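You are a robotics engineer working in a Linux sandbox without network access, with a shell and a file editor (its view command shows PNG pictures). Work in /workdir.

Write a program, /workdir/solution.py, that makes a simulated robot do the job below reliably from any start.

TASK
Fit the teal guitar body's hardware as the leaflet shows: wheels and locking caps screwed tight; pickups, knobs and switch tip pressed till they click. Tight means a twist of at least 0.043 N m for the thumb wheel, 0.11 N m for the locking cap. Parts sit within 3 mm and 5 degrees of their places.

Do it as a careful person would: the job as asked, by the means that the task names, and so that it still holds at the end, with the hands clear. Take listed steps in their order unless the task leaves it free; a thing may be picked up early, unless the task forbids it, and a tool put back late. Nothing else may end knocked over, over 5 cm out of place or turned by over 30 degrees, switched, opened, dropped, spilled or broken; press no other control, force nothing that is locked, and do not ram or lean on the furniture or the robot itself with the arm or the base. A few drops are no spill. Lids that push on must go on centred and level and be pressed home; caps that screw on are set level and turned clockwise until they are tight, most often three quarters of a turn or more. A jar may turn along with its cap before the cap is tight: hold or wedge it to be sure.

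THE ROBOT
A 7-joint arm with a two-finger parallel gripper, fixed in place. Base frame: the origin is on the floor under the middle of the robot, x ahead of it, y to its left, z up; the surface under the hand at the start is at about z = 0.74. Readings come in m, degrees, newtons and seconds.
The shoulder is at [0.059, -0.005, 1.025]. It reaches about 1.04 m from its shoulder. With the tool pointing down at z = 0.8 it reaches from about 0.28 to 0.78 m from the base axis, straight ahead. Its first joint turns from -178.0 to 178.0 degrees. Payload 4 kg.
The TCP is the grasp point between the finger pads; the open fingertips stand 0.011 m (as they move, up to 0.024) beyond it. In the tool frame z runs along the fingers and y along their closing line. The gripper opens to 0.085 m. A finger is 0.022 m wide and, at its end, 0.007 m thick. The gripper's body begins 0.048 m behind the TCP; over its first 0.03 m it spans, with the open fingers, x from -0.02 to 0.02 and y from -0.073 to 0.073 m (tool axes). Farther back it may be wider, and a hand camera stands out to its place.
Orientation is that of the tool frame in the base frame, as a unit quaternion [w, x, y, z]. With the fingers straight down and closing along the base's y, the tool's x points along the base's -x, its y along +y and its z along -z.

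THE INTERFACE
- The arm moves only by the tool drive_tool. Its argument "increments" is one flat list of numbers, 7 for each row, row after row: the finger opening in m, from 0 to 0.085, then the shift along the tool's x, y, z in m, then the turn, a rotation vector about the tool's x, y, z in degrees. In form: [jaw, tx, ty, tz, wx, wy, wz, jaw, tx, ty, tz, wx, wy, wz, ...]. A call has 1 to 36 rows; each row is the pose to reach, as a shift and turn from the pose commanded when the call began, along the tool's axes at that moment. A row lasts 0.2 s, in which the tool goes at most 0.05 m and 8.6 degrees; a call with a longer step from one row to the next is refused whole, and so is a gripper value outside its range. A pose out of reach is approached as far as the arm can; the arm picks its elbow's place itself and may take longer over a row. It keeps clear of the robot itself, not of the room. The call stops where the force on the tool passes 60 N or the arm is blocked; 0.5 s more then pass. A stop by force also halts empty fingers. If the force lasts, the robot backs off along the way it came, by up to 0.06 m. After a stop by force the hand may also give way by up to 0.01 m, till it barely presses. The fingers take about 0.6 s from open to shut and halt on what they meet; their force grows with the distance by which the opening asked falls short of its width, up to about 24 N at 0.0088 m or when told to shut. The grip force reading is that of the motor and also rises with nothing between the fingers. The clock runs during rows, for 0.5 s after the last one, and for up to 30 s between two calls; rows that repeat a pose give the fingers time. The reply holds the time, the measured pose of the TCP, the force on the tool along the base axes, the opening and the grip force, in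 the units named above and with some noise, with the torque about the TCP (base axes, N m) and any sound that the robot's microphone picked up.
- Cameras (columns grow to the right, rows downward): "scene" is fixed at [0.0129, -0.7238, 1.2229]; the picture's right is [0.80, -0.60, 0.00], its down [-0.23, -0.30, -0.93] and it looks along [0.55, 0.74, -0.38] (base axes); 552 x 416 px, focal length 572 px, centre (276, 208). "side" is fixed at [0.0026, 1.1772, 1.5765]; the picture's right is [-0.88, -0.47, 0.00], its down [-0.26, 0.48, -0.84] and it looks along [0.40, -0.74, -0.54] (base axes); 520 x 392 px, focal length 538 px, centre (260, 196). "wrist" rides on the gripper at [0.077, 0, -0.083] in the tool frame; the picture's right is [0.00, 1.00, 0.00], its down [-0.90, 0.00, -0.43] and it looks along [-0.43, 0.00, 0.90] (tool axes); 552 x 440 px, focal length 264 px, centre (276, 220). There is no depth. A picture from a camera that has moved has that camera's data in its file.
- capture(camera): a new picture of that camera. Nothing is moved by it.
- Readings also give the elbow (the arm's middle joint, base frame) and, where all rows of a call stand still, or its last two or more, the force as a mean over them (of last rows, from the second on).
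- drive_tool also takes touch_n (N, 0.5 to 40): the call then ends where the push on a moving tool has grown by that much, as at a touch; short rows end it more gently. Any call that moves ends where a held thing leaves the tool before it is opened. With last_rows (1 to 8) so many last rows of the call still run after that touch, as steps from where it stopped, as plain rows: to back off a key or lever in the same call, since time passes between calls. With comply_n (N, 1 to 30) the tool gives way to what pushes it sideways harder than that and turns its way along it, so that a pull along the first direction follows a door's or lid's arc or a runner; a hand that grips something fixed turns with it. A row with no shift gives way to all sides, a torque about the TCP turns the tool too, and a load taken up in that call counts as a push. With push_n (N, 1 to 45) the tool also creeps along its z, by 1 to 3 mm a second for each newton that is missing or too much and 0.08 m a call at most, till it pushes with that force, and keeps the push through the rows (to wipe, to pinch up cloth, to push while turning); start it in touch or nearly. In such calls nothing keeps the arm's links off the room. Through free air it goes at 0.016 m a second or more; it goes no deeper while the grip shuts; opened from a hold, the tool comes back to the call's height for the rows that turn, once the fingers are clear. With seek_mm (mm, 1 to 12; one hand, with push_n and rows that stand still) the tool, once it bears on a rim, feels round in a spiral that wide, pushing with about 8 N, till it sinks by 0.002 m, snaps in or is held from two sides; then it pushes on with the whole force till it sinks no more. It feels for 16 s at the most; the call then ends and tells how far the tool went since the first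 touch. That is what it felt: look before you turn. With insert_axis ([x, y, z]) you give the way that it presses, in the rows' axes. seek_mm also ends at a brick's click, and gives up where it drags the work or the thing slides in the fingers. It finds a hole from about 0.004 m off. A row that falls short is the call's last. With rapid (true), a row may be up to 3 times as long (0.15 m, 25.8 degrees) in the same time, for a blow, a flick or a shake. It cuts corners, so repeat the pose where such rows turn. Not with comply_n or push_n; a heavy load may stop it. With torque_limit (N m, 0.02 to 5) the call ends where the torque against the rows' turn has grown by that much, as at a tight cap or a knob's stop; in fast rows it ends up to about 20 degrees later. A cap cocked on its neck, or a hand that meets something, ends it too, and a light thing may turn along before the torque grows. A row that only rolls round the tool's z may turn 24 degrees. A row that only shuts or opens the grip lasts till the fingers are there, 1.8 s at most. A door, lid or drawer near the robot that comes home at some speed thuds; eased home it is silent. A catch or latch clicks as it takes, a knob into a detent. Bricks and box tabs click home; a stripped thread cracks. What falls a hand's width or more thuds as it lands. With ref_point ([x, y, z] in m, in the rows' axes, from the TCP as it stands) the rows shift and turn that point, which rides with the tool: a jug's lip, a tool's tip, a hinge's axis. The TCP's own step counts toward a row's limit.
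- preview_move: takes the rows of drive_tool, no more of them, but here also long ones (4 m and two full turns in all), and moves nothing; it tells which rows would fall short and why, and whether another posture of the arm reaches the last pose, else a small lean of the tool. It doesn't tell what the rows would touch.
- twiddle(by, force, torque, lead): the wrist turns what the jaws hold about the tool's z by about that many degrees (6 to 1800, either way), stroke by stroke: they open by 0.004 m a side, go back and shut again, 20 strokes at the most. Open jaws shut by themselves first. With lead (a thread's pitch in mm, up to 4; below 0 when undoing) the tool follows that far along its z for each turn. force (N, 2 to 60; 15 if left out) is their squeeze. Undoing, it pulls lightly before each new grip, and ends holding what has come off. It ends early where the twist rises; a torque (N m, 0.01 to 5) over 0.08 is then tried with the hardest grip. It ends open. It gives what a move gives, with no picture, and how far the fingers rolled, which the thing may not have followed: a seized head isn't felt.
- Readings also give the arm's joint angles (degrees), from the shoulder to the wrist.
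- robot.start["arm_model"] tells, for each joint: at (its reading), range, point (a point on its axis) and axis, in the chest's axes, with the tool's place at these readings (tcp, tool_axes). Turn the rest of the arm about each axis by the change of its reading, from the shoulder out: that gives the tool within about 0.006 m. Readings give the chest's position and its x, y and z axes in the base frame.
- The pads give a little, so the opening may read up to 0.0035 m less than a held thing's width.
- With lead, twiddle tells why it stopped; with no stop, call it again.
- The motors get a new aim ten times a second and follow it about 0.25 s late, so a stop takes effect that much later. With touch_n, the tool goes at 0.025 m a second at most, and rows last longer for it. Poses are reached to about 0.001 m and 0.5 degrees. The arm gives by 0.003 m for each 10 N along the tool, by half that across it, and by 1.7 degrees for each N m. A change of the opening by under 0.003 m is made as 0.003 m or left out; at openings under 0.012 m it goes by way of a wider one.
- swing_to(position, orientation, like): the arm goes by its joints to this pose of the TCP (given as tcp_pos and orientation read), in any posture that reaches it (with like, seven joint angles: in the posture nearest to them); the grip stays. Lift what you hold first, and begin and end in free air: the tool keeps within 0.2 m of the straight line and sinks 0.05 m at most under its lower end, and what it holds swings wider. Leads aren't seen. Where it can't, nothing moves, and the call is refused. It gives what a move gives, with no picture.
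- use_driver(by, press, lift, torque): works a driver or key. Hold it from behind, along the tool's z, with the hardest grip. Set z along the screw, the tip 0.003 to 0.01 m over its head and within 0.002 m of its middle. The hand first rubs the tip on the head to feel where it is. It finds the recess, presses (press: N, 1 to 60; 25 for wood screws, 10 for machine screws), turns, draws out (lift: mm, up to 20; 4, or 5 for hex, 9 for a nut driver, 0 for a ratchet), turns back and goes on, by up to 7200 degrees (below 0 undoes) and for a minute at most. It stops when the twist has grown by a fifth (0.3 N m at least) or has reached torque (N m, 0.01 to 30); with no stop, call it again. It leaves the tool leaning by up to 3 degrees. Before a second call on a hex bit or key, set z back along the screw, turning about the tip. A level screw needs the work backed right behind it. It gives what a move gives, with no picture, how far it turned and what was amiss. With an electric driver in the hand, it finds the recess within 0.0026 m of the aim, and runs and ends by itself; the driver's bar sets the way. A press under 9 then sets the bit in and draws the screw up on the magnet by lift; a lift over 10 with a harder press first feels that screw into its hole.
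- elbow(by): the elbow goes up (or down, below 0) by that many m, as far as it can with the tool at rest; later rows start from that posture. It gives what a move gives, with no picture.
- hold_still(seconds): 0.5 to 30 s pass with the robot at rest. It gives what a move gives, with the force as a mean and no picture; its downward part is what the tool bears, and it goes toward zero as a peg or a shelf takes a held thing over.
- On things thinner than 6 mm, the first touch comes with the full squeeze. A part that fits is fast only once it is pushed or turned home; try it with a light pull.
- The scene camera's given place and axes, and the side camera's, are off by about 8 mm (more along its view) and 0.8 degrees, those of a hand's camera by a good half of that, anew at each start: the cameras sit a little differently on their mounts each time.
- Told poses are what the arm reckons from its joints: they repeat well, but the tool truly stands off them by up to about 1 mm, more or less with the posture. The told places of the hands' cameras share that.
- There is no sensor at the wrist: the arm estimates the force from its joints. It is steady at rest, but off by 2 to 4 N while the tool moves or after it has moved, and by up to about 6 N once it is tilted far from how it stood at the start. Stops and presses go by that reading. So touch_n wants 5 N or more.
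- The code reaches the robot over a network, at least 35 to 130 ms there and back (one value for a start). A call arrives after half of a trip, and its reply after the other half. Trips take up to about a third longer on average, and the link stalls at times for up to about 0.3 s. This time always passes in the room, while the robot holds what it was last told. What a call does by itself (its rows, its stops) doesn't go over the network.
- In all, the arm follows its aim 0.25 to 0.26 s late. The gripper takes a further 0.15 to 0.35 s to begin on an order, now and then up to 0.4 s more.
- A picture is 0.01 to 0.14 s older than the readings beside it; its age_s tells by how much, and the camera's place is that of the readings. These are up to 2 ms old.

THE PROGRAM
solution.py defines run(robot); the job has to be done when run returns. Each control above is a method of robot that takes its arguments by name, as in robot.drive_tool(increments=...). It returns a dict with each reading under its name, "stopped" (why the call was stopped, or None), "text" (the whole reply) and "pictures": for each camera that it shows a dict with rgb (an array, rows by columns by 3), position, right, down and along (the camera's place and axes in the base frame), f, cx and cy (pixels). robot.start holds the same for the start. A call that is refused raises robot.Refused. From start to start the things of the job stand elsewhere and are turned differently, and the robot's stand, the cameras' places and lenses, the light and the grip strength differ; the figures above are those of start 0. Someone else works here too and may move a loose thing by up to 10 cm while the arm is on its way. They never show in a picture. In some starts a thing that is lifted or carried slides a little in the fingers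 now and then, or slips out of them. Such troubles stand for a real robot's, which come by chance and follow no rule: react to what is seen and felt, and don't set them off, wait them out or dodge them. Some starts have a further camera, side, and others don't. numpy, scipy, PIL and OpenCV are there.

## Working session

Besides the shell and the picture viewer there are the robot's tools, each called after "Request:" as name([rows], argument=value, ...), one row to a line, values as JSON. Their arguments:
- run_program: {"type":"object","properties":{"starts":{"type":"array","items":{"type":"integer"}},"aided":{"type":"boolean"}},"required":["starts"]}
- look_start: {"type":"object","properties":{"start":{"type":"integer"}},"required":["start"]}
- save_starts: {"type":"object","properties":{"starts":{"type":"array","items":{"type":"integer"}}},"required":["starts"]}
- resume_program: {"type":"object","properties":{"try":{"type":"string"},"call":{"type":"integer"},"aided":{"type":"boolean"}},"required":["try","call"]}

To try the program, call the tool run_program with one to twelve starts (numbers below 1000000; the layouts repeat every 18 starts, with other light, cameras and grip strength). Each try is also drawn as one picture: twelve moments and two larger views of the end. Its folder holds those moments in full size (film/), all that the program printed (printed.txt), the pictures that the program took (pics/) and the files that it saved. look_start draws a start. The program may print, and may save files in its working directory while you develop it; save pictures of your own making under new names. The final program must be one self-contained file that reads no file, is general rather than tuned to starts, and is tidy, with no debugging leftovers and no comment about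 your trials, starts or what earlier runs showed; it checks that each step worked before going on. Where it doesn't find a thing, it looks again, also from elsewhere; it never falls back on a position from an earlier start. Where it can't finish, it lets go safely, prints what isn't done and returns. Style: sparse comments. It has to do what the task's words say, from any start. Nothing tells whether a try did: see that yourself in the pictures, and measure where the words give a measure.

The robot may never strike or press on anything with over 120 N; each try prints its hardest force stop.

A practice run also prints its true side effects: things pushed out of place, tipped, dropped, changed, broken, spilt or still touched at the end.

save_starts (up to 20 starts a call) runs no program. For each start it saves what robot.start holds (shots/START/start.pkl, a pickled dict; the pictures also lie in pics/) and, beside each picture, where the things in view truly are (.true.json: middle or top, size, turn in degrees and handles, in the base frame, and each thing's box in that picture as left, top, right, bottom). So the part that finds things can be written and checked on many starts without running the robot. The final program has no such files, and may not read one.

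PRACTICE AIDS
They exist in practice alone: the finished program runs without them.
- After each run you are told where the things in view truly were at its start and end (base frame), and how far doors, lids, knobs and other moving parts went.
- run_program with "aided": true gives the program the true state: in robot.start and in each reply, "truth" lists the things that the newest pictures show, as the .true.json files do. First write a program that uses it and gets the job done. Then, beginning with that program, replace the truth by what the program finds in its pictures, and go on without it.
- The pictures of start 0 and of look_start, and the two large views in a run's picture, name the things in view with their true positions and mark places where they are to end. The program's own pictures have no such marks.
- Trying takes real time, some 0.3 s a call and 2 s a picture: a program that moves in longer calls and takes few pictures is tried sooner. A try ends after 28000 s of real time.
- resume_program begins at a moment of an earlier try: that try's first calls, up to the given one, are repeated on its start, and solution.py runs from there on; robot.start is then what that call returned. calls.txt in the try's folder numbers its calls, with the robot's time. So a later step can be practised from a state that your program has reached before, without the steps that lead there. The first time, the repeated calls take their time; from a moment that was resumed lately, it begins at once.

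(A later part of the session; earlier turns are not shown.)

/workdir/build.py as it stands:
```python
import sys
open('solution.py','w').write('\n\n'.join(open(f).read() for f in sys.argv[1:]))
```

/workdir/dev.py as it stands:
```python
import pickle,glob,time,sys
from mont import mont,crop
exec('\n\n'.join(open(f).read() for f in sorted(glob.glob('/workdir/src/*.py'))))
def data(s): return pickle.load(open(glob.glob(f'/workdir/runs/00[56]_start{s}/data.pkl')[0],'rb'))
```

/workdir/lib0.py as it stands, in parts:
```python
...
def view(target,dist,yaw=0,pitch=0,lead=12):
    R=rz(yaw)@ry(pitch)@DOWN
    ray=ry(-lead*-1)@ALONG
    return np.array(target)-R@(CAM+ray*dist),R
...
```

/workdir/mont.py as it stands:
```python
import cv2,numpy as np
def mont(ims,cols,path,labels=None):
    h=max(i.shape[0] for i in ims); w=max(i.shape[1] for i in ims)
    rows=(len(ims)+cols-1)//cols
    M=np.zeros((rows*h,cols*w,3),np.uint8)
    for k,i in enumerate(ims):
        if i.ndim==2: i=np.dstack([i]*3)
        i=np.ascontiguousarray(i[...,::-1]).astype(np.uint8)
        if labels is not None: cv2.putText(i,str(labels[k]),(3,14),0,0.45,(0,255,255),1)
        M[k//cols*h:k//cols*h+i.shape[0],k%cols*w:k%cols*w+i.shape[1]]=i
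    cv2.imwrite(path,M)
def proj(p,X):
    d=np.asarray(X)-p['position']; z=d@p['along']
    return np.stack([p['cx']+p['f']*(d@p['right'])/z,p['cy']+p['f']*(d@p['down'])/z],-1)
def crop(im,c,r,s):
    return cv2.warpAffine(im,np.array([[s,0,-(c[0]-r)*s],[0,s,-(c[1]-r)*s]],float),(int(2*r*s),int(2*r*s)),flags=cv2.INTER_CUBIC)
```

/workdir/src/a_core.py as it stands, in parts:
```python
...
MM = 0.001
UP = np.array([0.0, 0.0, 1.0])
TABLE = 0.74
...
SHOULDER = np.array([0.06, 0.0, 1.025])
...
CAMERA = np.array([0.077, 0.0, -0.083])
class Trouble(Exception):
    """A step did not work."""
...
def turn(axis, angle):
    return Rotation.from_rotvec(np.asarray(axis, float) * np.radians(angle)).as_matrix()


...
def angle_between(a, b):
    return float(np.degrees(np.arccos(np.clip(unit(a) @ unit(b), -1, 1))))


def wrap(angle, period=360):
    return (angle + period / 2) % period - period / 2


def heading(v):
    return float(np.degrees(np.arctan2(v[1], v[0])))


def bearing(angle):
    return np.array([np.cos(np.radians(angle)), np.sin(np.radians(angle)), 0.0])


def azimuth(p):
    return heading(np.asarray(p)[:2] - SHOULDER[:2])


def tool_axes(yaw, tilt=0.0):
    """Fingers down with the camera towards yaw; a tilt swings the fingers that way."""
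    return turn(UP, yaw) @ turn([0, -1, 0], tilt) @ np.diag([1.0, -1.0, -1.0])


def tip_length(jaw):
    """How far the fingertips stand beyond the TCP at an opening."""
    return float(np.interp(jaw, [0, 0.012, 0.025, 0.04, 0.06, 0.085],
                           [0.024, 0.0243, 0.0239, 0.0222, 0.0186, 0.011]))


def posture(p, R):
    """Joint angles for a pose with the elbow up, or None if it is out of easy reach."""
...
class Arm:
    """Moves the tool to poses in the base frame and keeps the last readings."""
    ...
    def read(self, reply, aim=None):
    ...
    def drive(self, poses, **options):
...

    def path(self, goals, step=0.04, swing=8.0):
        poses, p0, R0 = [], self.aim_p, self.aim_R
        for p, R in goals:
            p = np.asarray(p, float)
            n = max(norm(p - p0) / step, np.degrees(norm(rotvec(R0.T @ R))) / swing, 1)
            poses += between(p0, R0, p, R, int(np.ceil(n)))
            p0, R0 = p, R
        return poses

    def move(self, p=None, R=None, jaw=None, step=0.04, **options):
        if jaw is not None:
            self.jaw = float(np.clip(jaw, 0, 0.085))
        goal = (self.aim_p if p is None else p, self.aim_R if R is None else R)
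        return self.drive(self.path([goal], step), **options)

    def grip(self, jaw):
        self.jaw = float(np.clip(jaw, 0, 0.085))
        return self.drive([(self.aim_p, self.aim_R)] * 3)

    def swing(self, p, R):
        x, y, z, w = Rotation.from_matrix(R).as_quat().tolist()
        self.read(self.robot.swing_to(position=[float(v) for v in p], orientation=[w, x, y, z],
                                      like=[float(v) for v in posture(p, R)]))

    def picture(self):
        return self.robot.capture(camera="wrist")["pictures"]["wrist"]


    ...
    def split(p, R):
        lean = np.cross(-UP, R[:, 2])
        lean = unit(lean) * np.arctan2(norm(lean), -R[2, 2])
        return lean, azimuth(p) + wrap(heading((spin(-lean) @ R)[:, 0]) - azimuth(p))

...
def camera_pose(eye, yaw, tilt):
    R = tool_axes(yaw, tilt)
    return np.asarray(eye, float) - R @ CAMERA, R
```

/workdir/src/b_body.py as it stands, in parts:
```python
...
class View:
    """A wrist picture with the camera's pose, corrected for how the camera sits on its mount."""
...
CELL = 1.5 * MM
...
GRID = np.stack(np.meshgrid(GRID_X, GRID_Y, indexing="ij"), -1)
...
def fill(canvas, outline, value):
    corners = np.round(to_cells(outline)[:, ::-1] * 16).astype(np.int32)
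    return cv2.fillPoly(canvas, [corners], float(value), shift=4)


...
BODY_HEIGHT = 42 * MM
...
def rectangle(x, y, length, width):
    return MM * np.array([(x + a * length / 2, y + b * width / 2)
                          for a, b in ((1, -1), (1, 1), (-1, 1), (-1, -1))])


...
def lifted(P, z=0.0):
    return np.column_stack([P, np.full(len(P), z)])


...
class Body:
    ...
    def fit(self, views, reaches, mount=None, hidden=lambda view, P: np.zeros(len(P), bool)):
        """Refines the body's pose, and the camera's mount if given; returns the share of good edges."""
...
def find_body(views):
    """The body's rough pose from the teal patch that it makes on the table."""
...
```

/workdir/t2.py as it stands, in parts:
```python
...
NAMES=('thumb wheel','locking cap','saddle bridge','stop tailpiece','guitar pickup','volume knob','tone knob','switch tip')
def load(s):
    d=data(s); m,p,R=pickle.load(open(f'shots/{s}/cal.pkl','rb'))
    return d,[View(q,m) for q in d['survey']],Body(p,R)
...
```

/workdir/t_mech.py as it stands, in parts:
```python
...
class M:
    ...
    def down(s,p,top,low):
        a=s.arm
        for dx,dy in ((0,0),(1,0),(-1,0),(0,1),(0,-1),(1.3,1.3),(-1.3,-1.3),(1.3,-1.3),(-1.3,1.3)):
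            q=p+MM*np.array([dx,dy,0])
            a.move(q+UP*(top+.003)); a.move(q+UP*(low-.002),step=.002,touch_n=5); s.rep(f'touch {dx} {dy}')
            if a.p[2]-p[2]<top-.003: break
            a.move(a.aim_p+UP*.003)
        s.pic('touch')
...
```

View /workdir/v/a.png

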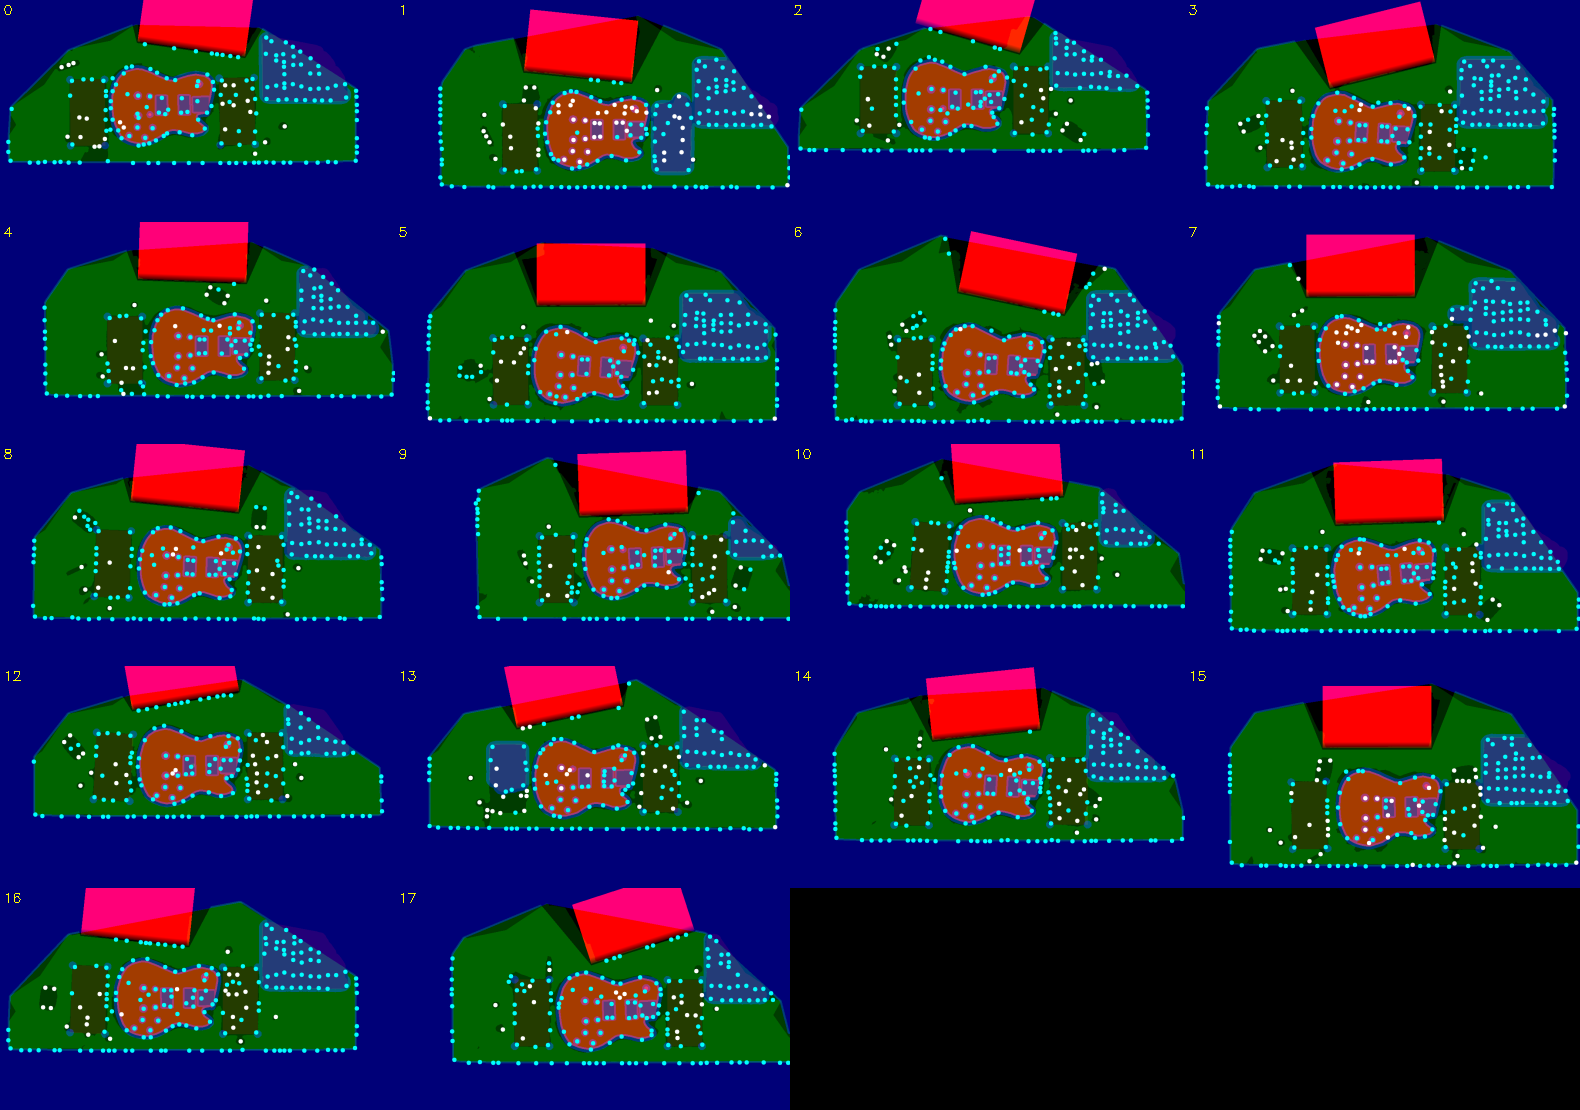

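```bash
cd /workdir && df -h . | tail -1 && ls runs/008_start11/pics | head -4 && cat runs/008_start11/pics/$(ls runs/008_start11/pics | grep json | head -1) | head -c 600; python3 - <<'EOF'
s=open('src/c_table.py').read()
a=s.index('    def add_boards'); b=s.index('    def add_leaflet')
s=s[:a]+'''    def add_boards(self, wood):
        """Two boards hold hardware; any other wood belongs to another job."""
        def slab(angle, margin):
            corners = rectangle(0, 0, 270 + margin, 140 + margin) @ turn(UP, angle)[:2, :2].T / CELL + 130
            return cv2.fillPoly(np.zeros((261, 261), np.float32),
                                [np.round(16 * corners[:, ::-1]).astype(np.int32)], 1.0, shift=4)

        angles = range(-20, 21)
        scores = np.array([cv2.filter2D(wood.astype(np.float32), -1, 4 * slab(a, -1) - 3 * slab(a, 30),
                                        borderType=cv2.BORDER_CONSTANT) / slab(a, 0).sum() for a in angles])
        for _ in range(2):
            k, i, j = np.unravel_index(scores.argmax(), scores.shape)
            if scores[k, i, j] > 0.5:
                corners = GRID[i, j] + rectangle(0, 0, 270, 140) @ turn(UP, angles[k])[:2, :2].T
                fill(self.ground, corners, TABLE + BOARD)
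                for corner in corners:
                    fill(self.clutter, corner + circle(0.013), 1)
                scores[:, norm(GRID - GRID[i, j], axis=-1) < 0.14] = 0
        other = opened(~opened(~wood | (self.ground > TABLE + MM), 0.009), 0.035)
        self.ground[grown(other, 0.008)] = TABLE + BOARD
        self.clutter[grown(other, 0.018)] = 1

'''+s[b:]
open('src/c_table.py','w').write(s)
EOF
cat > src/d_hand.py <<'EOF'
# ---------------------------------------------------------------- room for the hand

# A finger's thickness at distances behind its tip, in mm.
FINGER = np.array([(0, 7.5), (17, 7.5), (18, 14), (38, 22), (50, 33), (58, 45)])


def hand_points(jaw):
    """Points on the hand in the tool frame, and the clearance that each needs."""
    points, tip = [], tip_length(jaw) / MM
    for back in (0, 4, 8, 13, 18, 24, 31, 38, 44, 50, 58):
        thick = np.interp(back, *FINGER.T)
        for x in np.linspace(-11, 11, 9 if back < 18 else 5) * (1 if back < 38 else 1.3):
            for out in (0, thick / 2, thick):
                y = min(jaw / MM / 2 + out, 73)
                points += [(x, side * y, tip - back, 0.06 * back) for side in (-1, 1)]
    knuckle = 64 + 110 * jaw
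    points += [(x, y, z, 5) for x in (-20, 20) for y in np.linspace(-knuckle, knuckle, 9) for z in (-55, -78)]
    points += [(x, y, z, 6) for x, z in ((55, -70), (87, -77), (99, -96), (-48, -77)) for y in range(-48, 49, 16)]
    points += [(*circle(47, 12)[k], z, 8) for k in range(12) for z in (-110, -170, -230)]
    points = MM * np.array(points)
    return points[:, :3], points[:, 3]


def clearance(heights, p, R, hand):
    P = hand[0] @ R.T + p
    return float((P[:, 2] - read_map(heights, P) - hand[1]).min())


def sees(p, R, P):
    """How far off the picture's best part the points lie with the tool at a pose; below 1 is in view."""
    d = ((P - p) @ R - CAMERA) @ turn([0, 1, 0], -25.5)
    u, v = np.abs(d[:, 1] / d[:, 2]), -d[:, 0] / d[:, 2]
    below = np.where(u < 0.22, 0.5, 0.08 + np.maximum(u - 0.55, 0) * 0.6)
    return float(np.max([u / 0.95, -v / 0.75, (v + 0.3) / (below + 0.3)])) if d[:, 2].min() > 0 else 9.0


def viewpoints(target, heights, size=0.03, twist=0):
    """Up to four tool poses from which the camera sees a place from different sides."""
    hand, poses, facing = hand_points(0.085), [], azimuth(target)
    around = target + lifted(circle(size, 6))
    for side in (45, 135, 225, 315):
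        options = []
        for out, up, penalty in ((0.11, 0.16, 0), (0.07, 0.19, 1), (0.11, 0.24, 2), (0.15, 0.16, 3)):
            for swerve in (0, 25, -25, 50, -50):
                eye = target + out * bearing(facing + side + twist + swerve) + up * UP
                for yaw in (0, 40, -40, 80, -80):
                    for tilt in (0, 15, 30, 45):
                        p, R = camera_pose(eye, facing + yaw, tilt)
                        off = sees(p, R, around)
                        if off < 1:
                            options.append((penalty + abs(swerve) / 40 + abs(yaw) / 200 + off / 2, p, R))
        for _, p, R in sorted(options, key=lambda option: option[0]):
            if (posture(p, R) and p[2] > max(target[2], TABLE + BODY_HEIGHT) + 0.035
                    and clearance(heights, p, R, hand) > 0.025
                    and all(norm(p + R @ CAMERA - q - S @ CAMERA) > 0.05 for q, S in poses)):
                poses.append((p, R))
                break
    return poses
EOF
python3 t2.py | cut -c1-110; cat > t3.py <<'EOF'
from t2 import *
for s in (0,2,4,10):
    d,vs,body=load(s); T=Table(vs,body); H=T.heights(body); o=[]
    for t in d['truth']:
        if t['name'] in NAMES:
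            t0=time.time(); c=np.array(t['centre']); V=viewpoints(c,H); o.append(len(V))
            if len(V)<4 or len(o)==1: print(t['name'],c,[(round(wrap(heading(p+R@CAMERA-c)-azimuth(c))),round((p+R@CAMERA-c)[2],2),round(heading(R[:,0])-azimuth(c)),round(angle_between(R[:,2],-UP))) for p,R in V],round(time.time()-t0,2))
    print(s,o)
EOF
python3 t3.py
```

```text
/dev/vda        252G  2.1G   80G   3% /
000_scene.json
000_scene.png
000_side.json
000_side.png
{"position": [0.2554, -0.8576, 1.3194], "right": [0.9413, -0.3375, 0.0], "down": [-0.1892, -0.5277, -0.8281], "along": [0.2795, 0.7795, -0.5605], "f": 435.5, "cx": 276.0, "cy": 208.0, "age_s": 0.039}0 13 186 [(13, 'tone knob'), (14, 'guitar pickup'), (21, 'thumb wheel')] 0.98 [-3. -1.] 1.0 3.8 0.0
1 13 193 [(17, 'locking cap'), (18, 'stop tailpiece'), (21, 'switch tip')] 0.92 [-3. -1.] 1.0 3.7 0.0
2 13 167 [(12, 'switch tip'), (14, 'locking cap'), (17, 'locking cap')] 0.74 [-16. -49.] 0.0 3.5 0.0
3 13 194 [(14, 'locking cap'), (17, 'guitar pickup'), (19, 'stop tailpiece')] 0.94 [-4. -1.] 0.0 3.6 0.0
4 13 182 [(15, 'stop tailpiece'), (20, 'guitar pickup'), (22, 'locking cap')] 0.96 [-2. -0.] 0.0 3.6 0.0
5 13 185 [(13, 'locking cap'), (16, 'guitar pickup'), (19, 'guitar pickup')] 0.93 [-3. -2.] -1.0 3.7 0.0
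6 13 209 [(13, 'guitar pickup'), (17, 'stop tailpiece'), (18, 'tone knob')] 0.91 [-4. -2.] 1.0 3.8 0.0
7 13 189 [(12, 'saddle bridge'), (16, 'stop tailpiece'), (21, 'guitar pickup')] 0.92 [-3.  0.] -1.0 3.6 0.0
8 13 184 [(13, 'guitar pickup'), (14, 'volume knob'), (17, 'guitar pickup')] 0.98 [-3. -1.] 0.0 3.5 0.0
9 13 140 [(13, 'volume knob'), (15, 'guitar pickup'), (18, 'guitar pickup')] 0.82 [-4. -2.] 0.0 3.6 0.0
10 13 165 [(15, 'locking cap'), (17, 'guitar pickup'), (23, 'locking cap')] 0.98 [-1. -1.] 0.0 3.5 0.0
11 13 205 [(14, 'volume knob'), (16, 'guitar pickup'), (20, 'stop tailpiece')] 0.92 [-3. -5.] 1.0 3.6 0.0
12 13 169 [(16, 'volume knob'), (17, 'stop tailpiece'), (21, 'saddle bridge')] 0.97 [-3.  2.] 1.0 3.6 0.0
13 13 177 [(12, 'guitar pickup'), (14, 'saddle bridge'), (21, 'stop tailpiece')] 0.97 [-3. -3.] 0.0 3.5 0.0
14 13 186 [(13, 'saddle bridge'), (14, 'stop tailpiece'), (18, 'guitar pickup')] 0.95 [-3. -3.] 1.0 3.5 0.0
15 13 179 [(16, 'volume knob'), (20, 'thumb wheel'), (21, 'stop tailpiece')] 0.94 [-5.  0.] 0.0 3.6 0.0
16 13 189 [(17, 'stop tailpiece'), (19, 'guitar pickup'), (24, 'locking cap')] 0.95 [-2. -5.] 1.0 3.6 0.0
17 13 172 [(14, 'guitar pickup'), (15, 'guitar pickup'), (18, 'saddle bridge')] 0.89 [-7. 13.] 0.0 3.6 0.0
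saddle bridge [0.788 0.522 0.746] [(135, np.float64(0.19), 0, 30), (-135, np.float64(0.19), 0, 30)] 0.07
0 [2, 4, 4, 4, 4, 4, 4, 4, 4, 4, 4, 4, 4]
saddle bridge [0.484 0.422 0.746] [(45, np.float64(0.16), 40, 0), (110, np.float64(0.16), 40, 0), (-135, np.float64(0.16), -80, 0), (-45, np.float64(0.16), -40, 0)] 0.07
guitar pickup [0.849 0.409 0.755] [(135, np.float64(0.19), 0, 30), (-135, np.float64(0.19), 0, 30)] 0.07
2 [4, 4, 4, 4, 4, 4, 4, 2, 4, 4, 4, 4, 4]
saddle bridge [0.458 0.252 0.755] [(45, np.float64(0.16), 40, 0), (110, np.float64(0.16), 40, 0), (-135, np.float64(0.16), -80, 0), (-45, np.float64(0.16), -40, 0)] 0.07
4 [4, 4, 4, 4, 4, 4, 4, 4, 4, 4, 4, 4, 4]
saddle bridge [0.492 0.244 0.755] [(45, np.float64(0.16), 40, 0), (135, np.float64(0.16), 80, 0), (-110, np.float64(0.16), -40, 0), (-45, np.float64(0.16), -40, 0)] 0.07
10 [4, 4, 4, 4, 4, 4, 4, 4, 4, 4, 4, 4, 4]
```

```bash
cd /workdir && cat > src/g_work.py <<'EOF'
# ---------------------------------------------------------------- looking and travelling

class Bench:
    """What is known of the work place, and how to get about in it."""

    def __init__(self, robot):
        self.robot, self.arm = robot, Arm(robot)
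        self.mount = np.zeros(6)
        self.body = self.table = None
        self.parts = []
        self.held = None

    def heights(self, without=None):
        heights = self.table.heights(self.body)
        for part in self.parts:
            if part is not without and part is not self.held and part.p is not None:
                part.stamp(heights)
        return heights

    def hand(self):
        points, margins = hand_points(max(self.arm.jaw, self.arm.width))
        if self.held:
            load = self.held.kind.hull @ self.grasp[1].T + self.grasp[0]
            return np.vstack([points, load]), np.r_[margins, np.zeros(len(load))]
        return points, margins

    def travel(self, p, R):
        """Goes to a pose: straight up, across over everything, and straight down."""
        arm, hand = self.arm, self.hand()
        heights = np.maximum(self.heights(), TABLE + 0.055)
        a, A = arm.aim_p, arm.aim_R
        bearings = np.linspace(azimuth(a), azimuth(p), 2 + int(abs(azimuth(a) - azimuth(p)) / 35))
        radii = np.linspace(norm((a - SHOULDER)[:2]), norm((p - SHOULDER)[:2]), len(bearings))
        routes = []
        for z in (0.83, 0.85, 0.87, 0.9, 0.95, 1.0):
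            ends = [(np.r_[q[:2], max(q[2], z)], S) for q, S in ((a, A), (p, R))]
            for limit in (None, 0.6, 0.45):
                via = [(np.r_[(SHOULDER + bearing(b) * np.clip(r, 0.36, limit or 0.7))[:2], z], tool_axes(b))
                       for b, r in zip(bearings, radii)]
                routes.append([ends[0], *(via if limit else via[1:-1]), ends[1]])

        def room(route):
            poses = [route[0]] + arm.path(route[1:], 0.02, start=route[0])
            return min(clearance(heights, q, S, hand) - (0 if posture(q, S) else 0.011) for q, S in poses)

        route = next((r for r in routes if room(r) > 0.012), None) or max(routes, key=room)
        goals = [(a, A), *route, (p, R)]
        arm.drive(arm.path([g for f, g in zip(goals, goals[1:]) if f[1] is not g[1] or norm(f[0] - g[0]) > 1e-4]
                           or [(p, R)]))

    def shot(self):
        self.arm.move()
        return View(self.arm.picture(), self.mount)

    def survey(self, shift=0.0):
        arm, views = self.arm, []
        arm.move(np.r_[arm.aim_p[:2], max(arm.aim_p[2], 1.0)], jaw=0.085)
        start = np.clip(azimuth(arm.p), -50, 50)
        arm.swing(SHOULDER + 0.38 * bearing(start), tool_axes(start))
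        for k, (radius, tilt) in enumerate(((0.38, 10), (0.53, 20), (0.66, 33))):
            for side in np.linspace(-55, 55, 6) * (-1) ** k * -np.sign(start or 1) + shift:
                arm.move(*camera_pose(SHOULDER + radius * bearing(side) + 0.085 * UP, side, tilt))
                views.append(self.shot())
        arm.move(SHOULDER + 0.45 * bearing(side), tool_axes(side))
        return views

    def map_table(self, shift=0.0):
        views = self.survey(shift)
        body = find_body(views)
        if body is None or body.fit(views, (12, 8, 5, 3, 2), self.mount.copy()) < 0.5:
            raise Trouble("the guitar body was not found")
        self.body, self.table = body, Table(views, body)

    def calibrate(self):
        """Measures the body and the camera's mount together, from all round."""
        middle, views = self.body.p - (0.02, 0, 0), []
        heights, hand = self.heights(), hand_points(0.085)
        for yaw, tilt, z in ((-115, 0, 0.18), (-90, 30, 0.12), (-40, 0, 0.18), (0, 0, 0.08),
                             (40, 0, 0.18), (90, 30, 0.12), (115, 0, 0.18)):
            p, R = middle + z * UP, tool_axes(azimuth(middle) + yaw, tilt)
            if posture(p, R) and clearance(heights, p, R, hand) > 0.015:
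                self.travel(p, R)
                views.append(self.shot())
        if self.body.fit(views, (12, 8, 5, 3, 2, 2), self.mount) < 0.6:
            raise Trouble("the guitar body could not be measured")

    def close_ups(self, target, size=0.03, twist=0):
        poses = viewpoints(target, self.heights(), size, twist)
        poses.sort(key=lambda pose: wrap(heading(pose[1][:, 0]) - azimuth(target)))
        if wrap(heading(self.arm.R[:, 0]) - azimuth(self.arm.p)) > 0:
            poses.reverse()
        self.arm.jaw, views = 0.085, []
        for p, R in poses:
            self.travel(p, R)
            views.append(self.shot())
        return views
EOF
python3 - <<'EOF'
s=open('src/a_core.py').read()
s=s.replace('''    def path(self, goals, step=0.04, swing=8.0):
        poses, p0, R0 = [], self.aim_p, self.aim_R
''','''    def path(self, goals, step=0.04, swing=8.0, start=None):
        poses, (p0, R0) = [], start or (self.aim_p, self.aim_R)
''')
open('src/a_core.py','w').write(s)
EOF
cat > t_collect.py <<'EOF'
import pickle
LOG=open('log.txt','w')
def log(*a): print(*a,file=LOG,flush=True)
NAMES=('thumb wheel','locking cap','saddle bridge','stop tailpiece','guitar pickup','volume knob','tone knob','switch tip')
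class Spy:
    def __init__(s,r): s.r=r; s.start=r.start; s.pics=[]; s.truth=r.start['truth']; s.T={}
    def __getattr__(s,n):
        def f(**k):
            d=getattr(s.r,n)(**k)
            if 'truth' in d: s.truth=d['truth']
            if n=='capture':
                s.pics.append(dict(d['pictures']['wrist'],truth=d['truth']))
                for t in d['truth']: s.T[(t['name'],tuple(t['centre']))]=t
            elif d['stopped'] or 'heard' in d['text']: log('  EVENT',n,d['time'],d['tcp_pos'],d['stopped'],[l for l in d['text'].split('\n') if 'heard' in l])
            return d
        return f
def run(robot):
    spy=Spy(robot); b=Bench(spy); a=b.arm; D={}
    def take(): p=spy.pics; spy.pics=[]; return p
    b.map_table(); D['survey']=take(); b.calibrate(); D['cal']=take(); D['mount']=b.mount; D['body']=(b.body.p,b.body.R)
    parts=sorted([t for t in spy.T.values() if t['name'] in NAMES],key=lambda t:azimuth(t['centre'])); D['truth']=list(spy.T.values()); D['looks']=[]; D['held']=[]
    B=b.table.blobs(); false=[p for p in B if all(norm(p[:2]-t['centre'][:2])>max(t['size'])/2+.015 for t in parts)]
    for t in parts:
        k=np.argmin(norm(B[:30,:2]-t['centre'][:2],axis=1)); p=B[k] if norm(B[k,:2]-t['centre'][:2])<.05 else np.array(t['centre'])
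        b.close_ups(p); D['looks'].append((t,p,take())); log(t['name'],len(D['looks'][-1][2]),a.reply['time'],a.reply['joint angles'])
    for p in false[:3]+false[8:20:6]:
        b.close_ups(p); D['looks'].append((None,p,take()))
    pickle.dump(D,open('data.pkl','wb'))
    for t in parts:
        c=np.array(t['centre']); az=azimuth(c); w=t['size'][0]; low=.002
        if t['tilt']>1 or norm(c[:2])>.72 or (c[0]>.62 and abs(c[1])<.28): continue
        if 'pickup' in t['name']: w,low=.036,.024
        yaw=az+wrap(t['yaw']+90-az,180) if t['size'][1]>.05 else az
        R=tool_axes(yaw); p=np.r_[c[:2],t['foot_top_z'][0]+low+tip_length(w)]
        a.jaw=w+.012; b.travel(p+UP*.04,R); b.shot()
        now=min([u for u in spy.truth if u['name']==t['name']] or [None],key=lambda u:u and norm(c-u['centre']))
        if now is None or norm(c-now['centre'])>.003: log('MOVED',t['name'],c,now); take(); continue
        a.move(p,step=.01,touch_n=8)
        if a.stopped: a.move(p+UP*.05); take(); continue
        a.grip(0); rec=[]
        def note(n):
            b.shot(); u=min([u for u in spy.truth if u['name']==t['name']] or [None],key=lambda u:u and norm(a.p-u['centre']))
            rec.append((n,a.p,a.R,a.width,u,take()[-1])); return (n,a.width,u and ((u['centre']-a.p)@a.R*1e3).round().tolist(),u and u['tilt'])
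        o=[note('grip')]; a.move(np.r_[p[:2],.87]); o.append(note('lift'))
        if a.width>.004:
            a.move(np.r_[b.body.p[:2],.87],tool_axes(0))
            if not a.stopped: o.append(note('over')); a.move(np.r_[p[:2],.87],R)
            o.append(note('back'))
        if a.width>.004: a.move(p+UP*.015); a.move(p-UP*.001,step=.003,touch_n=5)
        a.grip(w+.012); a.move(np.r_[a.p[:2],.87]); log(t['name'],o); D['held'].append((t,rec))
    pickle.dump(D,open('data.pkl','wb'))
EOF
python3 build.py src/*.py t_collect.py
```

```text
(no output)
```

Request:
run_program(starts=[18,19,20,21,22,23], aided=true)

```text
start 18: the program ran to its end; ended at 429 s after 391 calls; force stops 0; side effects: none; picture: runs/009_start18/film.png
truly, at the start (base frame, m): guitar body middle [0.621, 0.142, 0.773], turned -89.0 degrees; saddle bridge middle [0.788, 0.522, 0.746], turned -160.0 degrees; stop tailpiece middle [0.497, -0.104, 0.755], turned 76.0 degrees; thumb wheel middle [0.497, 0.472, 0.753], turned -49.0 degrees; locking cap middle [0.64, -0.203, 0.756], turned -89.0 degrees; thumb wheel middle [0.575, 0.444, 0.753], turned -68.0 degrees; locking cap middle [0.428, -0.234, 0.747], turned -97.0 degrees; guitar pickup middle [0.663, -0.129, 0.764], turned -89.0 degrees; guitar pickup middle [0.44, 0.394, 0.761], turned 90.0 degrees; volume knob middle [0.538, -0.351, 0.747], turned -132.0 degrees; volume knob middle [0.477, -0.284, 0.747], turned 62.0 degrees; tone knob middle [0.57, 0.484, 0.756], turned -170.0 degrees; tone knob middle [0.491, 0.521, 0.753], turned -97.0 degrees; switch tip middle [0.59, -0.204, 0.757], turned -89.0 degrees; brown hardware board middle [0.599, -0.164, 0.744], turned -89.0 degrees
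truly, at the end (base frame, m): guitar body middle [0.621, 0.142, 0.773], turned -89.0 degrees; saddle bridge middle [0.788, 0.522, 0.746], turned -160.0 degrees; stop tailpiece middle [0.497, -0.104, 0.755], turned 76.0 degrees; thumb wheel middle [0.497, 0.472, 0.753], turned -48.0 degrees; locking cap middle [0.64, -0.203, 0.756], turned -89.0 degrees; thumb wheel middle [0.575, 0.444, 0.753], turned -68.0 degrees; locking cap middle [0.428, -0.235, 0.747], turned -97.0 degrees; guitar pickup middle [0.663, -0.129, 0.764], turned -89.0 degrees; guitar pickup middle [0.44, 0.394, 0.761], turned 90.0 degrees; volume knob middle [0.481, -0.369, 0.747], turned -132.0 degrees; volume knob middle [0.477, -0.284, 0.747], turned 63.0 degrees; tone knob middle [0.57, 0.484, 0.756], turned -170.0 degrees; tone knob middle [0.491, 0.521, 0.753], turned -97.0 degrees; switch tip middle [0.59, -0.204, 0.757], turned -88.0 degrees; beige hardware board middle [0.593, 0.445, 0.744], turned -90.0 degrees

start 19: the program ran to its end; ended at 519 s after 451 calls; force stops 0; side effects: none; picture: runs/009_start19/film.png
truly, at the start (base frame, m): guitar body middle [0.523, -0.02, 0.773], turned -90.0 degrees; saddle bridge middle [0.495, 0.432, 0.746], turned 118.0 degrees; stop tailpiece middle [0.423, -0.291, 0.755], turned -90.0 degrees; thumb wheel middle [0.583, 0.443, 0.744], turned 164.0 degrees; locking cap middle [0.533, -0.365, 0.756], turned -90.0 degrees; thumb wheel middle [0.498, 0.336, 0.753], turned -109.0 degrees; locking cap middle [0.401, -0.413, 0.749], turned -7.0 degrees; guitar pickup middle [0.615, -0.347, 0.764], turned -115.0 degrees; guitar pickup middle [0.657, 0.254, 0.76], turned 88.0 degrees; volume knob middle [0.429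, -0.357, 0.756], turned 171.0 degrees; volume knob middle [0.691, -0.266, 0.747], turned -51.0 degrees; tone knob middle [0.456, 0.335, 0.756], turned -90.0 degrees; tone knob middle [0.412, 0.404, 0.747], turned 171.0 degrees; switch tip middle [0.483, -0.365, 0.757], turned -90.0 degrees; beige hardware board middle [0.493, 0.295, 0.744], turned -90.0 degrees; guitar leaflet middle [0.838, 0.048, 0.873], turned -97.0 degrees
truly, at the end (base frame, m): guitar body middle [0.523, -0.02, 0.773], turned -90.0 degrees; saddle bridge middle [0.489, 0.444, 0.746], turned 119.0 degrees; stop tailpiece middle [0.423, -0.291, 0.755], turned -90.0 degrees; thumb wheel middle [0.583, 0.443, 0.744], turned 164.0 degrees; locking cap middle [0.534, -0.365, 0.756], turned -90.0 degrees; thumb wheel middle [0.499, 0.336, 0.753], turned -110.0 degrees; locking cap middle [0.401, -0.413, 0.749], turned -7.0 degrees; guitar pickup middle [0.615, -0.347, 0.764], turned -115.0 degrees; guitar pickup middle [0.657, 0.254, 0.76], turned 88.0 degrees; volume knob middle [0.429, -0.357, 0.756], turned 171.0 degrees; volume knob middle [0.691, -0.266, 0.747], turned -51.0 degrees; tone knob middle [0.448, 0.322, 0.761], turned 60.0 degrees; tone knob middle [0.412, 0.403, 0.747], turned 172.0 degrees; switch tip middle [0.483, -0.365, 0.757], turned -90.0 degrees; beige hardware board middle [0.493, 0.295, 0.744], turned -90.0 degrees

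start 20: the program ran to its end; ended at 411 s after 353 calls; force stops 0; side effects: none; picture: runs/009_start20/film.png
truly, at the start (base frame, m): guitar body middle [0.643, 0.13, 0.773], turned -90.0 degrees; saddle bridge middle [0.484, 0.422, 0.746], turned -20.0 degrees; stop tailpiece middle [0.588, -0.12, 0.755], turned -73.0 degrees; thumb wheel middle [0.539, 0.363, 0.744], turned -160.0 degrees; locking cap middle [0.683, -0.215, 0.756], turned -90.0 degrees; thumb wheel middle [0.644, 0.484, 0.753], turned -173.0 degrees; locking cap middle [0.687, -0.254, 0.747], turned -55.0 degrees; guitar pickup middle [0.514, -0.344, 0.755], turned -32.0 degrees; guitar pickup middle [0.849, 0.409, 0.755], turned 59.0 degrees; volume knob middle [0.64, -0.337, 0.747], turned 24.0 degrees; volume knob middle [0.587, -0.272, 0.747], turned 89.0 degrees; tone knob middle [0.555, 0.525, 0.752], turned -5.0 degrees; tone knob middle [0.533, 0.485, 0.756], turned -90.0 degrees; switch tip middle [0.651, -0.225, 0.755], turned 155.0 degrees; brown hardware board middle [0.643, -0.175, 0.744], turned -90.0 degrees
truly, at the end (base frame, m): guitar body middle [0.643, 0.13, 0.773], turned -90.0 degrees; saddle bridge middle [0.484, 0.423, 0.746], turned -20.0 degrees; stop tailpiece middle [0.588, -0.12, 0.755], turned -73.0 degrees; thumb wheel middle [0.539, 0.363, 0.744], turned -160.0 degrees; locking cap middle [0.683, -0.215, 0.756], turned -90.0 degrees; thumb wheel middle [0.645, 0.484, 0.753], turned -173.0 degrees; locking cap middle [0.687, -0.254, 0.747], turned -55.0 degrees; guitar pickup middle [0.514, -0.345, 0.755], turned -32.0 degrees; guitar pickup middle [0.849, 0.409, 0.755], turned 59.0 degrees; volume knob middle [0.64,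 -0.337, 0.747], turned 24.0 degrees; volume knob middle [0.587, -0.272, 0.747], turned 89.0 degrees; tone knob middle [0.555, 0.525, 0.752], turned -4.0 degrees; tone knob middle [0.534, 0.485, 0.756], turned -90.0 degrees; switch tip middle [0.651, -0.225, 0.755], turned 155.0 degrees; beige hardware board middle [0.644, 0.445, 0.744], turned -90.0 degrees

start 21: the program ran to its end; ended at 524 s after 475 calls; force stops 0; side effects: none; picture: runs/009_start21/film.png
truly, at the start (base frame, m): guitar body middle [0.512, 0.083, 0.773], turned -93.0 degrees; saddle bridge middle [0.438, 0.364, 0.755], turned -89.0 degrees; stop tailpiece middle [0.423, -0.191, 0.755], turned -90.0 degrees; thumb wheel middle [0.684, 0.368, 0.744], turned -117.0 degrees; locking cap middle [0.461, -0.268, 0.756], turned 71.0 degrees; thumb wheel middle [0.479, 0.407, 0.753], turned -128.0 degrees; locking cap middle [0.6, -0.237, 0.756], turned -176.0 degrees; guitar pickup middle [0.407, -0.341, 0.755], turned 85.0 degrees; guitar pickup middle [0.547, 0.534, 0.755], turned 24.0 degrees; volume knob middle [0.314, -0.137, 0.747], turned -24.0 degrees; volume knob middle [0.689, -0.271, 0.747], turned 155.0 degrees; tone knob middle [0.448, 0.503, 0.747], turned 89.0 degrees; tone knob middle [0.397, 0.437, 0.756], turned -89.0 degrees; switch tip middle [0.515, -0.188, 0.755], turned -44.0 degrees; brown hardware board middle [0.493, -0.225, 0.744], turned -90.0 degrees; green mini plug middle [0.594, -0.332, 0.754], turned -90.0 degrees
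truly, at the end (base frame, m): guitar body middle [0.512, 0.083, 0.773], turned -93.0 degrees; saddle bridge middle [0.439, 0.364, 0.755], turned -89.0 degrees; stop tailpiece middle [0.423, -0.191, 0.755], turned -90.0 degrees; thumb wheel middle [0.684, 0.368, 0.744], turned -117.0 degrees; locking cap middle [0.461, -0.268, 0.756], turned 72.0 degrees; thumb wheel middle [0.48, 0.407, 0.753], turned -128.0 degrees; locking cap middle [0.599, -0.237, 0.756], turned -177.0 degrees; guitar pickup middle [0.406, -0.341, 0.755], turned 85.0 degrees; guitar pickup middle [0.547, 0.534, 0.755], turned 24.0 degrees; volume knob middle [0.314, -0.137, 0.747], turned -23.0 degrees; volume knob middle [0.689, -0.271, 0.747], turned 155.0 degrees; tone knob middle [0.448, 0.503, 0.747], turned 89.0 degrees; tone knob middle [0.398, 0.437, 0.756], turned -89.0 degrees; switch tip middle [0.515, -0.188, 0.755], turned -44.0 degrees; beige hardware board middle [0.508, 0.399, 0.744], turned -89.0 degrees

start 22: the program ran to its end; ended at 522 s after 446 calls; force stops 0; side effects: none; picture: runs/009_start22/film.png
truly, at the start (base frame, m): guitar body middle [0.543, -0.02, 0.773], turned -90.0 degrees; saddle bridge middle [0.458, 0.252, 0.755], turned -177.0 degrees; stop tailpiece middle [0.473, -0.291, 0.755], turned -90.0 degrees; thumb wheel middle [0.712, 0.256, 0.744], turned -99.0 degrees; locking cap middle [0.583, -0.365, 0.756], turned -90.0 degrees; thumb wheel middle [0.567, 0.333, 0.753], turned -90.0 degrees; locking cap middle [0.728, -0.282, 0.747], turned -128.0 degrees; guitar pickup middle [0.75, -0.079, 0.755], turned -26.0 degrees; guitar pickup middle [0.377, 0.264, 0.76], turned -8.0 degrees; volume knob middle [0.452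, -0.448, 0.747], turned 28.0 degrees; volume knob middle [0.365, -0.407, 0.747], turned -51.0 degrees; tone knob middle [0.427, 0.393, 0.747], turned 142.0 degrees; tone knob middle [0.512, 0.395, 0.747], turned -88.0 degrees; switch tip middle [0.533, -0.365, 0.757], turned -90.0 degrees; beige hardware board middle [0.53, 0.294, 0.744], turned -90.0 degrees
truly, at the end (base frame, m): guitar body middle [0.543, -0.02, 0.773], turned -90.0 degrees; saddle bridge middle [0.459, 0.252, 0.755], turned -177.0 degrees; stop tailpiece middle [0.473, -0.29, 0.755], turned -89.0 degrees; thumb wheel middle [0.712, 0.256, 0.744], turned -99.0 degrees; locking cap middle [0.582, -0.365, 0.756], turned -90.0 degrees; thumb wheel middle [0.568, 0.334, 0.753], turned -92.0 degrees; locking cap middle [0.728, -0.282, 0.747], turned -128.0 degrees; guitar pickup middle [0.75, -0.079, 0.755], turned -26.0 degrees; guitar pickup middle [0.377, 0.264, 0.76], turned -8.0 degrees; volume knob middle [0.452, -0.449, 0.747], turned 29.0 degrees; volume knob middle [0.365, -0.407, 0.747], turned -51.0 degrees; tone knob middle [0.427, 0.393, 0.747], turned 143.0 degrees; tone knob middle [0.513, 0.395, 0.747], turned -88.0 degrees; switch tip middle [0.552, -0.286, 0.757], turned -90.0 degrees; beige hardware board middle [0.53, 0.294, 0.744], turned -90.0 degrees

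start 23: the program ran to its end; ended at 539 s after 475 calls; force stops 0; side effects: none; picture: runs/009_start23/film.png
truly, at the start (base frame, m): guitar body middle [0.462, 0.032, 0.773], turned -93.0 degrees; saddle bridge middle [0.508, 0.298, 0.755], turned -127.0 degrees; stop tailpiece middle [0.362, -0.252, 0.755], turned -172.0 degrees; thumb wheel middle [0.625, 0.279, 0.744], turned 26.0 degrees; locking cap middle [0.483, -0.315, 0.756], turned -90.0 degrees; thumb wheel middle [0.48, 0.373, 0.753], turned -90.0 degrees; locking cap middle [0.65, -0.232, 0.747], turned -122.0 degrees; guitar pickup middle [0.508, -0.241, 0.764], turned -90.0 degrees; guitar pickup middle [0.442, 0.497, 0.755], turned 178.0 degrees; volume knob middle [0.389, -0.403, 0.747], turned -38.0 degrees; volume knob middle [0.626, -0.329, 0.747], turned 178.0 degrees; tone knob middle [0.406, 0.396, 0.756], turned -142.0 degrees; tone knob middle [0.326, 0.413, 0.752], turned 3.0 degrees; switch tip middle [0.491, -0.287, 0.755], turned -5.0 degrees; brown hardware board middle [0.443, -0.275, 0.744], turned -90.0 degrees; green mini plug middle [0.544, -0.382, 0.754], turned -90.0 degrees
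truly, at the end (base frame, m): guitar body middle [0.462, 0.032, 0.773], turned -93.0 degrees; saddle bridge middle [0.508, 0.298, 0.755], turned -127.0 degrees; stop tailpiece middle [0.363, -0.252, 0.755], turned -172.0 degrees; thumb wheel middle [0.625, 0.279, 0.744], turned 26.0 degrees; locking cap middle [0.484, -0.314, 0.756], turned -90.0 degrees; thumb wheel middle [0.479, 0.374, 0.753], turned -87.0 degrees; locking cap middle [0.65, -0.232, 0.747], turned -122.0 degrees; guitar pickup middle [0.508, -0.24, 0.764], turned -90.0 degrees; guitar pickup middle [0.441, 0.497, 0.755], turned 178.0 degrees; volume knob middle [0.391, -0.403, 0.747], turned -38.0 degrees; volume knob middle [0.628, -0.329, 0.747], turned 177.0 degrees; tone knob middle [0.405, 0.397, 0.756], turned -142.0 degrees; tone knob middle [0.326, 0.413, 0.752], turned 3.0 degrees; switch tip middle [0.497, -0.268, 0.755], turned 78.0 degrees; beige hardware board middle [0.444, 0.333, 0.744], turned -90.0 degrees
```

```bash
cd /workdir; grep -h -E "EVENT|MOVED" runs/009_start*/log.txt | grep -v "as much as was asked" | cut -c1-260; echo; grep "grip" runs/009_start19/log.txt | cut -c1-260; head -13 runs/009_start19/log.txt | tail -4; python3 - <<'EOF'
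import pickle,numpy as np
for s in range(18,24):
    D=pickle.load(open(f'runs/009_start{s}/data.pkl','rb'))
    for t,rec in D['held']:
        o=[((u['centre']-p)@R*1e3,u['tilt']) if u else (np.full(3,99),0) for n,p,R,w,u,pic in rec]
        if max(np.abs(a-o[0][0]).max() for a,_ in o)>1.6 or max(b for _,b in o)>2: print(s,t['name'],[(a.round().tolist(),b) for a,b in o])
    print(s,len(D['held']))
EOF
```

```text
MOVED volume knob [ 0.538 -0.351  0.747] {'name': 'volume knob', 'centre': [0.481, -0.369, 0.747], 'size': [0.025, 0.025, 0.014], 'yaw': -132.0, 'tilt': 0, 'foot_top_z': [0.74, 0.754]}
  EVENT drive_tool 490.5 [0.4952, 0.4316, 0.7811] stopped in row 3: the held thing left the tool; the commanded pose is now the measured one []
MOVED switch tip [ 0.533 -0.365  0.757] {'name': 'switch tip', 'centre': [0.552, -0.286, 0.757], 'size': [0.012, 0.012, 0.017], 'yaw': -90.0, 'tilt': 0, 'foot_top_z': [0.749, 0.766]}
  EVENT drive_tool 398.8 [0.473, -0.2909, 0.87] stopped in row 3: the held thing left the tool; the commanded pose is now the measured one []

volume knob [('grip', 0.0249, [0.0, 0.0, 19.0], 0), ('lift', 0.0249, [-0.0, -0.0, 19.0], 0), ('over', 0.0249, [-0.0, 1.0, 18.0], 0), ('back', 0.0249, [0.0, 1.0, 19.0], 0)]
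switch tip [('grip', 0.0116, [0.0, 1.0, 17.0], 0), ('lift', 0.0116, [0.0, 0.0, 18.0], 0), ('over', 0.0116, [0.0, -0.0, 18.0], 0), ('back', 0.0116, [-1.0, 0.0, 18.0], 0)]
stop tailpiece [('grip', 0.0181, [-0.0, 0.0, 20.0], 0), ('lift', 0.0181, [-1.0, -0.0, 20.0], 0), ('over', 0.0181, [0.0, 1.0, 20.0], 0), ('back', 0.0181, [0.0, -0.0, 22.0], 0)]
locking cap [('grip', 0.0177, [1.0, 0.0, 19.0], 0), ('lift', 0.0177, [0.0, 0.0, 19.0], 0), ('over', 0.0177, [1.0, 1.0, 18.0], 1), ('back', 0.0177, [0.0, -0.0, 19.0], 1)]
guitar pickup [('grip', 0.0355, [-0.0, -0.0, 31.0], 0), ('lift', 0.0355, [-0.0, 0.0, 31.0], 0), ('over', 0.0355, [-0.0, 0.0, 31.0], 0), ('back', 0.0355, [0.0, 0.0, 31.0], 0)]
thumb wheel [('grip', 0.0207, [0.0, 0.0, 22.0], 0), ('lift', 0.0207, [0.0, 0.0, 22.0], 0), ('over', 0.0207, [-0.0, 0.0, 22.0], 0), ('back', 0.0207, [-0.0, 0.0, 22.0], 0)]
tone knob [('grip', 0.0249, [-0.0, 0.0, 19.0], 0), ('lift', 0.0249, [-1.0, 0.0, 17.0], 0), ('over', 0.0217, [-1.0, 1.0, -27.0], 5), ('back', 0.0217, [-1.0, 1.0, -27.0], 5)]
saddle bridge [('grip', 0.0141, [-0.0, 0.0, 19.0], 0), ('lift', 0.0141, [0.0, -0.0, 19.0], 0), ('over', 0.0141, [-0.0, -0.0, 19.0], 0), ('back', 0.0141, [-0.0, 0.0, 19.0], 0)]
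tone knob [('grip', 0.0249, [-1.0, -0.0, 19.0], 0), ('lift', 0.0249, [-1.0, 0.0, 19.0], 0), ('over', 0.0249, [-1.0, 0.0, 19.0], 0), ('back', 0.0249, [-1.0, -0.0, 19.0], 0)]
tone knob 4 216.4 [37.4, 33.2, -14.6, 108.4, 12.6, 40.0, 21.0]
thumb wheel 4 229.2 [42.3, 50.0, 4.9, 70.2, -4.6, 60.0, -76.6]
saddle bridge 4 241.1 [35.5, 41.8, -26.1, 94.0, 22.6, 49.4, 14.8]
tone knob 4 252.6 [52.0, 34.1, 4.9, 104.5, -4.0, 41.5, -75.7]
18 5
19 stop tailpiece [([-0.0, 0.0, 20.0], 0), ([-1.0, -0.0, 20.0], 0), ([0.0, 1.0, 20.0], 0), ([0.0, -0.0, 22.0], 0)]
19 tone knob [([-0.0, 0.0, 19.0], 0), ([-1.0, 0.0, 17.0], 0), ([-1.0, 1.0, -27.0], 5), ([-1.0, 1.0, -27.0], 5)]
19 9
20 3
21 9
22 stop tailpiece [([1.0, -0.0, 20.0], 0), ([0.0, -1.0, 115.0], 0)]
22 8
23 9
```

```bash
cd /workdir && python3 - <<'EOF'
import pickle,numpy as np
from mont import *
D=pickle.load(open(f'runs/009_start19/data.pkl','rb'))
ims=[]
for k in (6,7):
  t,rec=D['held'][k]
  for n,p,R,w,u,pic in rec: ims.append((255*(pic['rgb'][120:440,126:426]/255)**.6).astype(np.uint8))
mont(ims,4,'v/a.png')
EOF
grep -n -B1 -A1 EVENT runs/009_start19/log.txt | tail -9 | cut -c1-200;  grep -A1 EVENT runs/009_start22/log.txt | grep -A1 "left the" | cut -c1-200; tail -50 runs/009_start19/calls.txt | head -24 | cut -c1-150
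```

```text
15-volume knob [('grip', 0.0249, [0.0, 0.0, 19.0], 0), ('lift', 0.0249, [-0.0, -0.0, 19.0], 0), ('over', 0.0249, [-0.0, 1.0, 18.0], 0), ('back', 0.0249, [0.0, 1.0, 19.0], 0)]
16-switch tip [('grip', 0.0116, [0.0, 1.0, 17.0], 0), ('lift', 0.0116, [0.0, 0.0, 18.0], 0), ('over', 0.0116, [0.0, -0.0, 18.0], 0), ('back', 0.0116, [-1.0, 0.0, 18.0], 0)]
17:  EVENT drive_tool 377.8 [0.4232, -0.2909, 0.7771] stopped in row 6: the force on the tool changed by as much as was asked; the commanded pose now lies on the row's line, as far along as the tool g
18-stop tailpiece [('grip', 0.0181, [-0.0, 0.0, 20.0], 0), ('lift', 0.0181, [-1.0, -0.0, 20.0], 0), ('over', 0.0181, [0.0, 1.0, 20.0], 0), ('back', 0.0181, [0.0, -0.0, 22.0], 0)]
--
22-tone knob [('grip', 0.0249, [-0.0, 0.0, 19.0], 0), ('lift', 0.0249, [-1.0, 0.0, 17.0], 0), ('over', 0.0217, [-1.0, 1.0, -27.0], 5), ('back', 0.0217, [-1.0, 1.0, -27.0], 5)]
23:  EVENT drive_tool 490.5 [0.4952, 0.4316, 0.7811] stopped in row 3: the held thing left the tool; the commanded pose is now the measured one []
24:  EVENT drive_tool 492.0 [0.4951, 0.4314, 0.7766] stopped in row 5: the force on the tool changed by as much as was asked; the commanded pose now lies on the row's line, as far along as the tool go
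25-saddle bridge [('grip', 0.0141, [-0.0, 0.0, 19.0], 0), ('lift', 0.0141, [0.0, -0.0, 19.0], 0), ('over', 0.0141, [-0.0, -0.0, 19.0], 0), ('back', 0.0141, [-0.0, 0.0, 19.0], 0)]
  EVENT drive_tool 398.8 [0.473, -0.2909, 0.87] stopped in row 3: the held thing left the tool; the commanded pose is now the measured one []
stop tailpiece [('grip', 0.018, [1.0, -0.0, 20.0], 0), ('lift', 0.0, [0.0, -1.0, 115.0], 0)]
402 462.3 s drive_tool
403 463.1 s drive_tool
404 463.1 s capture
405 465.5 s drive_tool
406 466.3 s drive_tool
407 466.4 s capture
408 467.6 s drive_tool
409 469.4 s drive_tool
410 470.9 s drive_tool
411 472.3 s drive_tool
412 473.8 s drive_tool
413 474.6 s drive_tool
414 474.7 s capture
415 476.9 s drive_tool
416 478.6 s drive_tool
417 479.4 s drive_tool
418 479.5 s capture
419 480.7 s drive_tool
420 481.5 s drive_tool
421 481.6 s capture
422 484.6 s drive_tool
423 485.3 s drive_tool
424 485.4 s capture
425 488.4 s drive_tool
```

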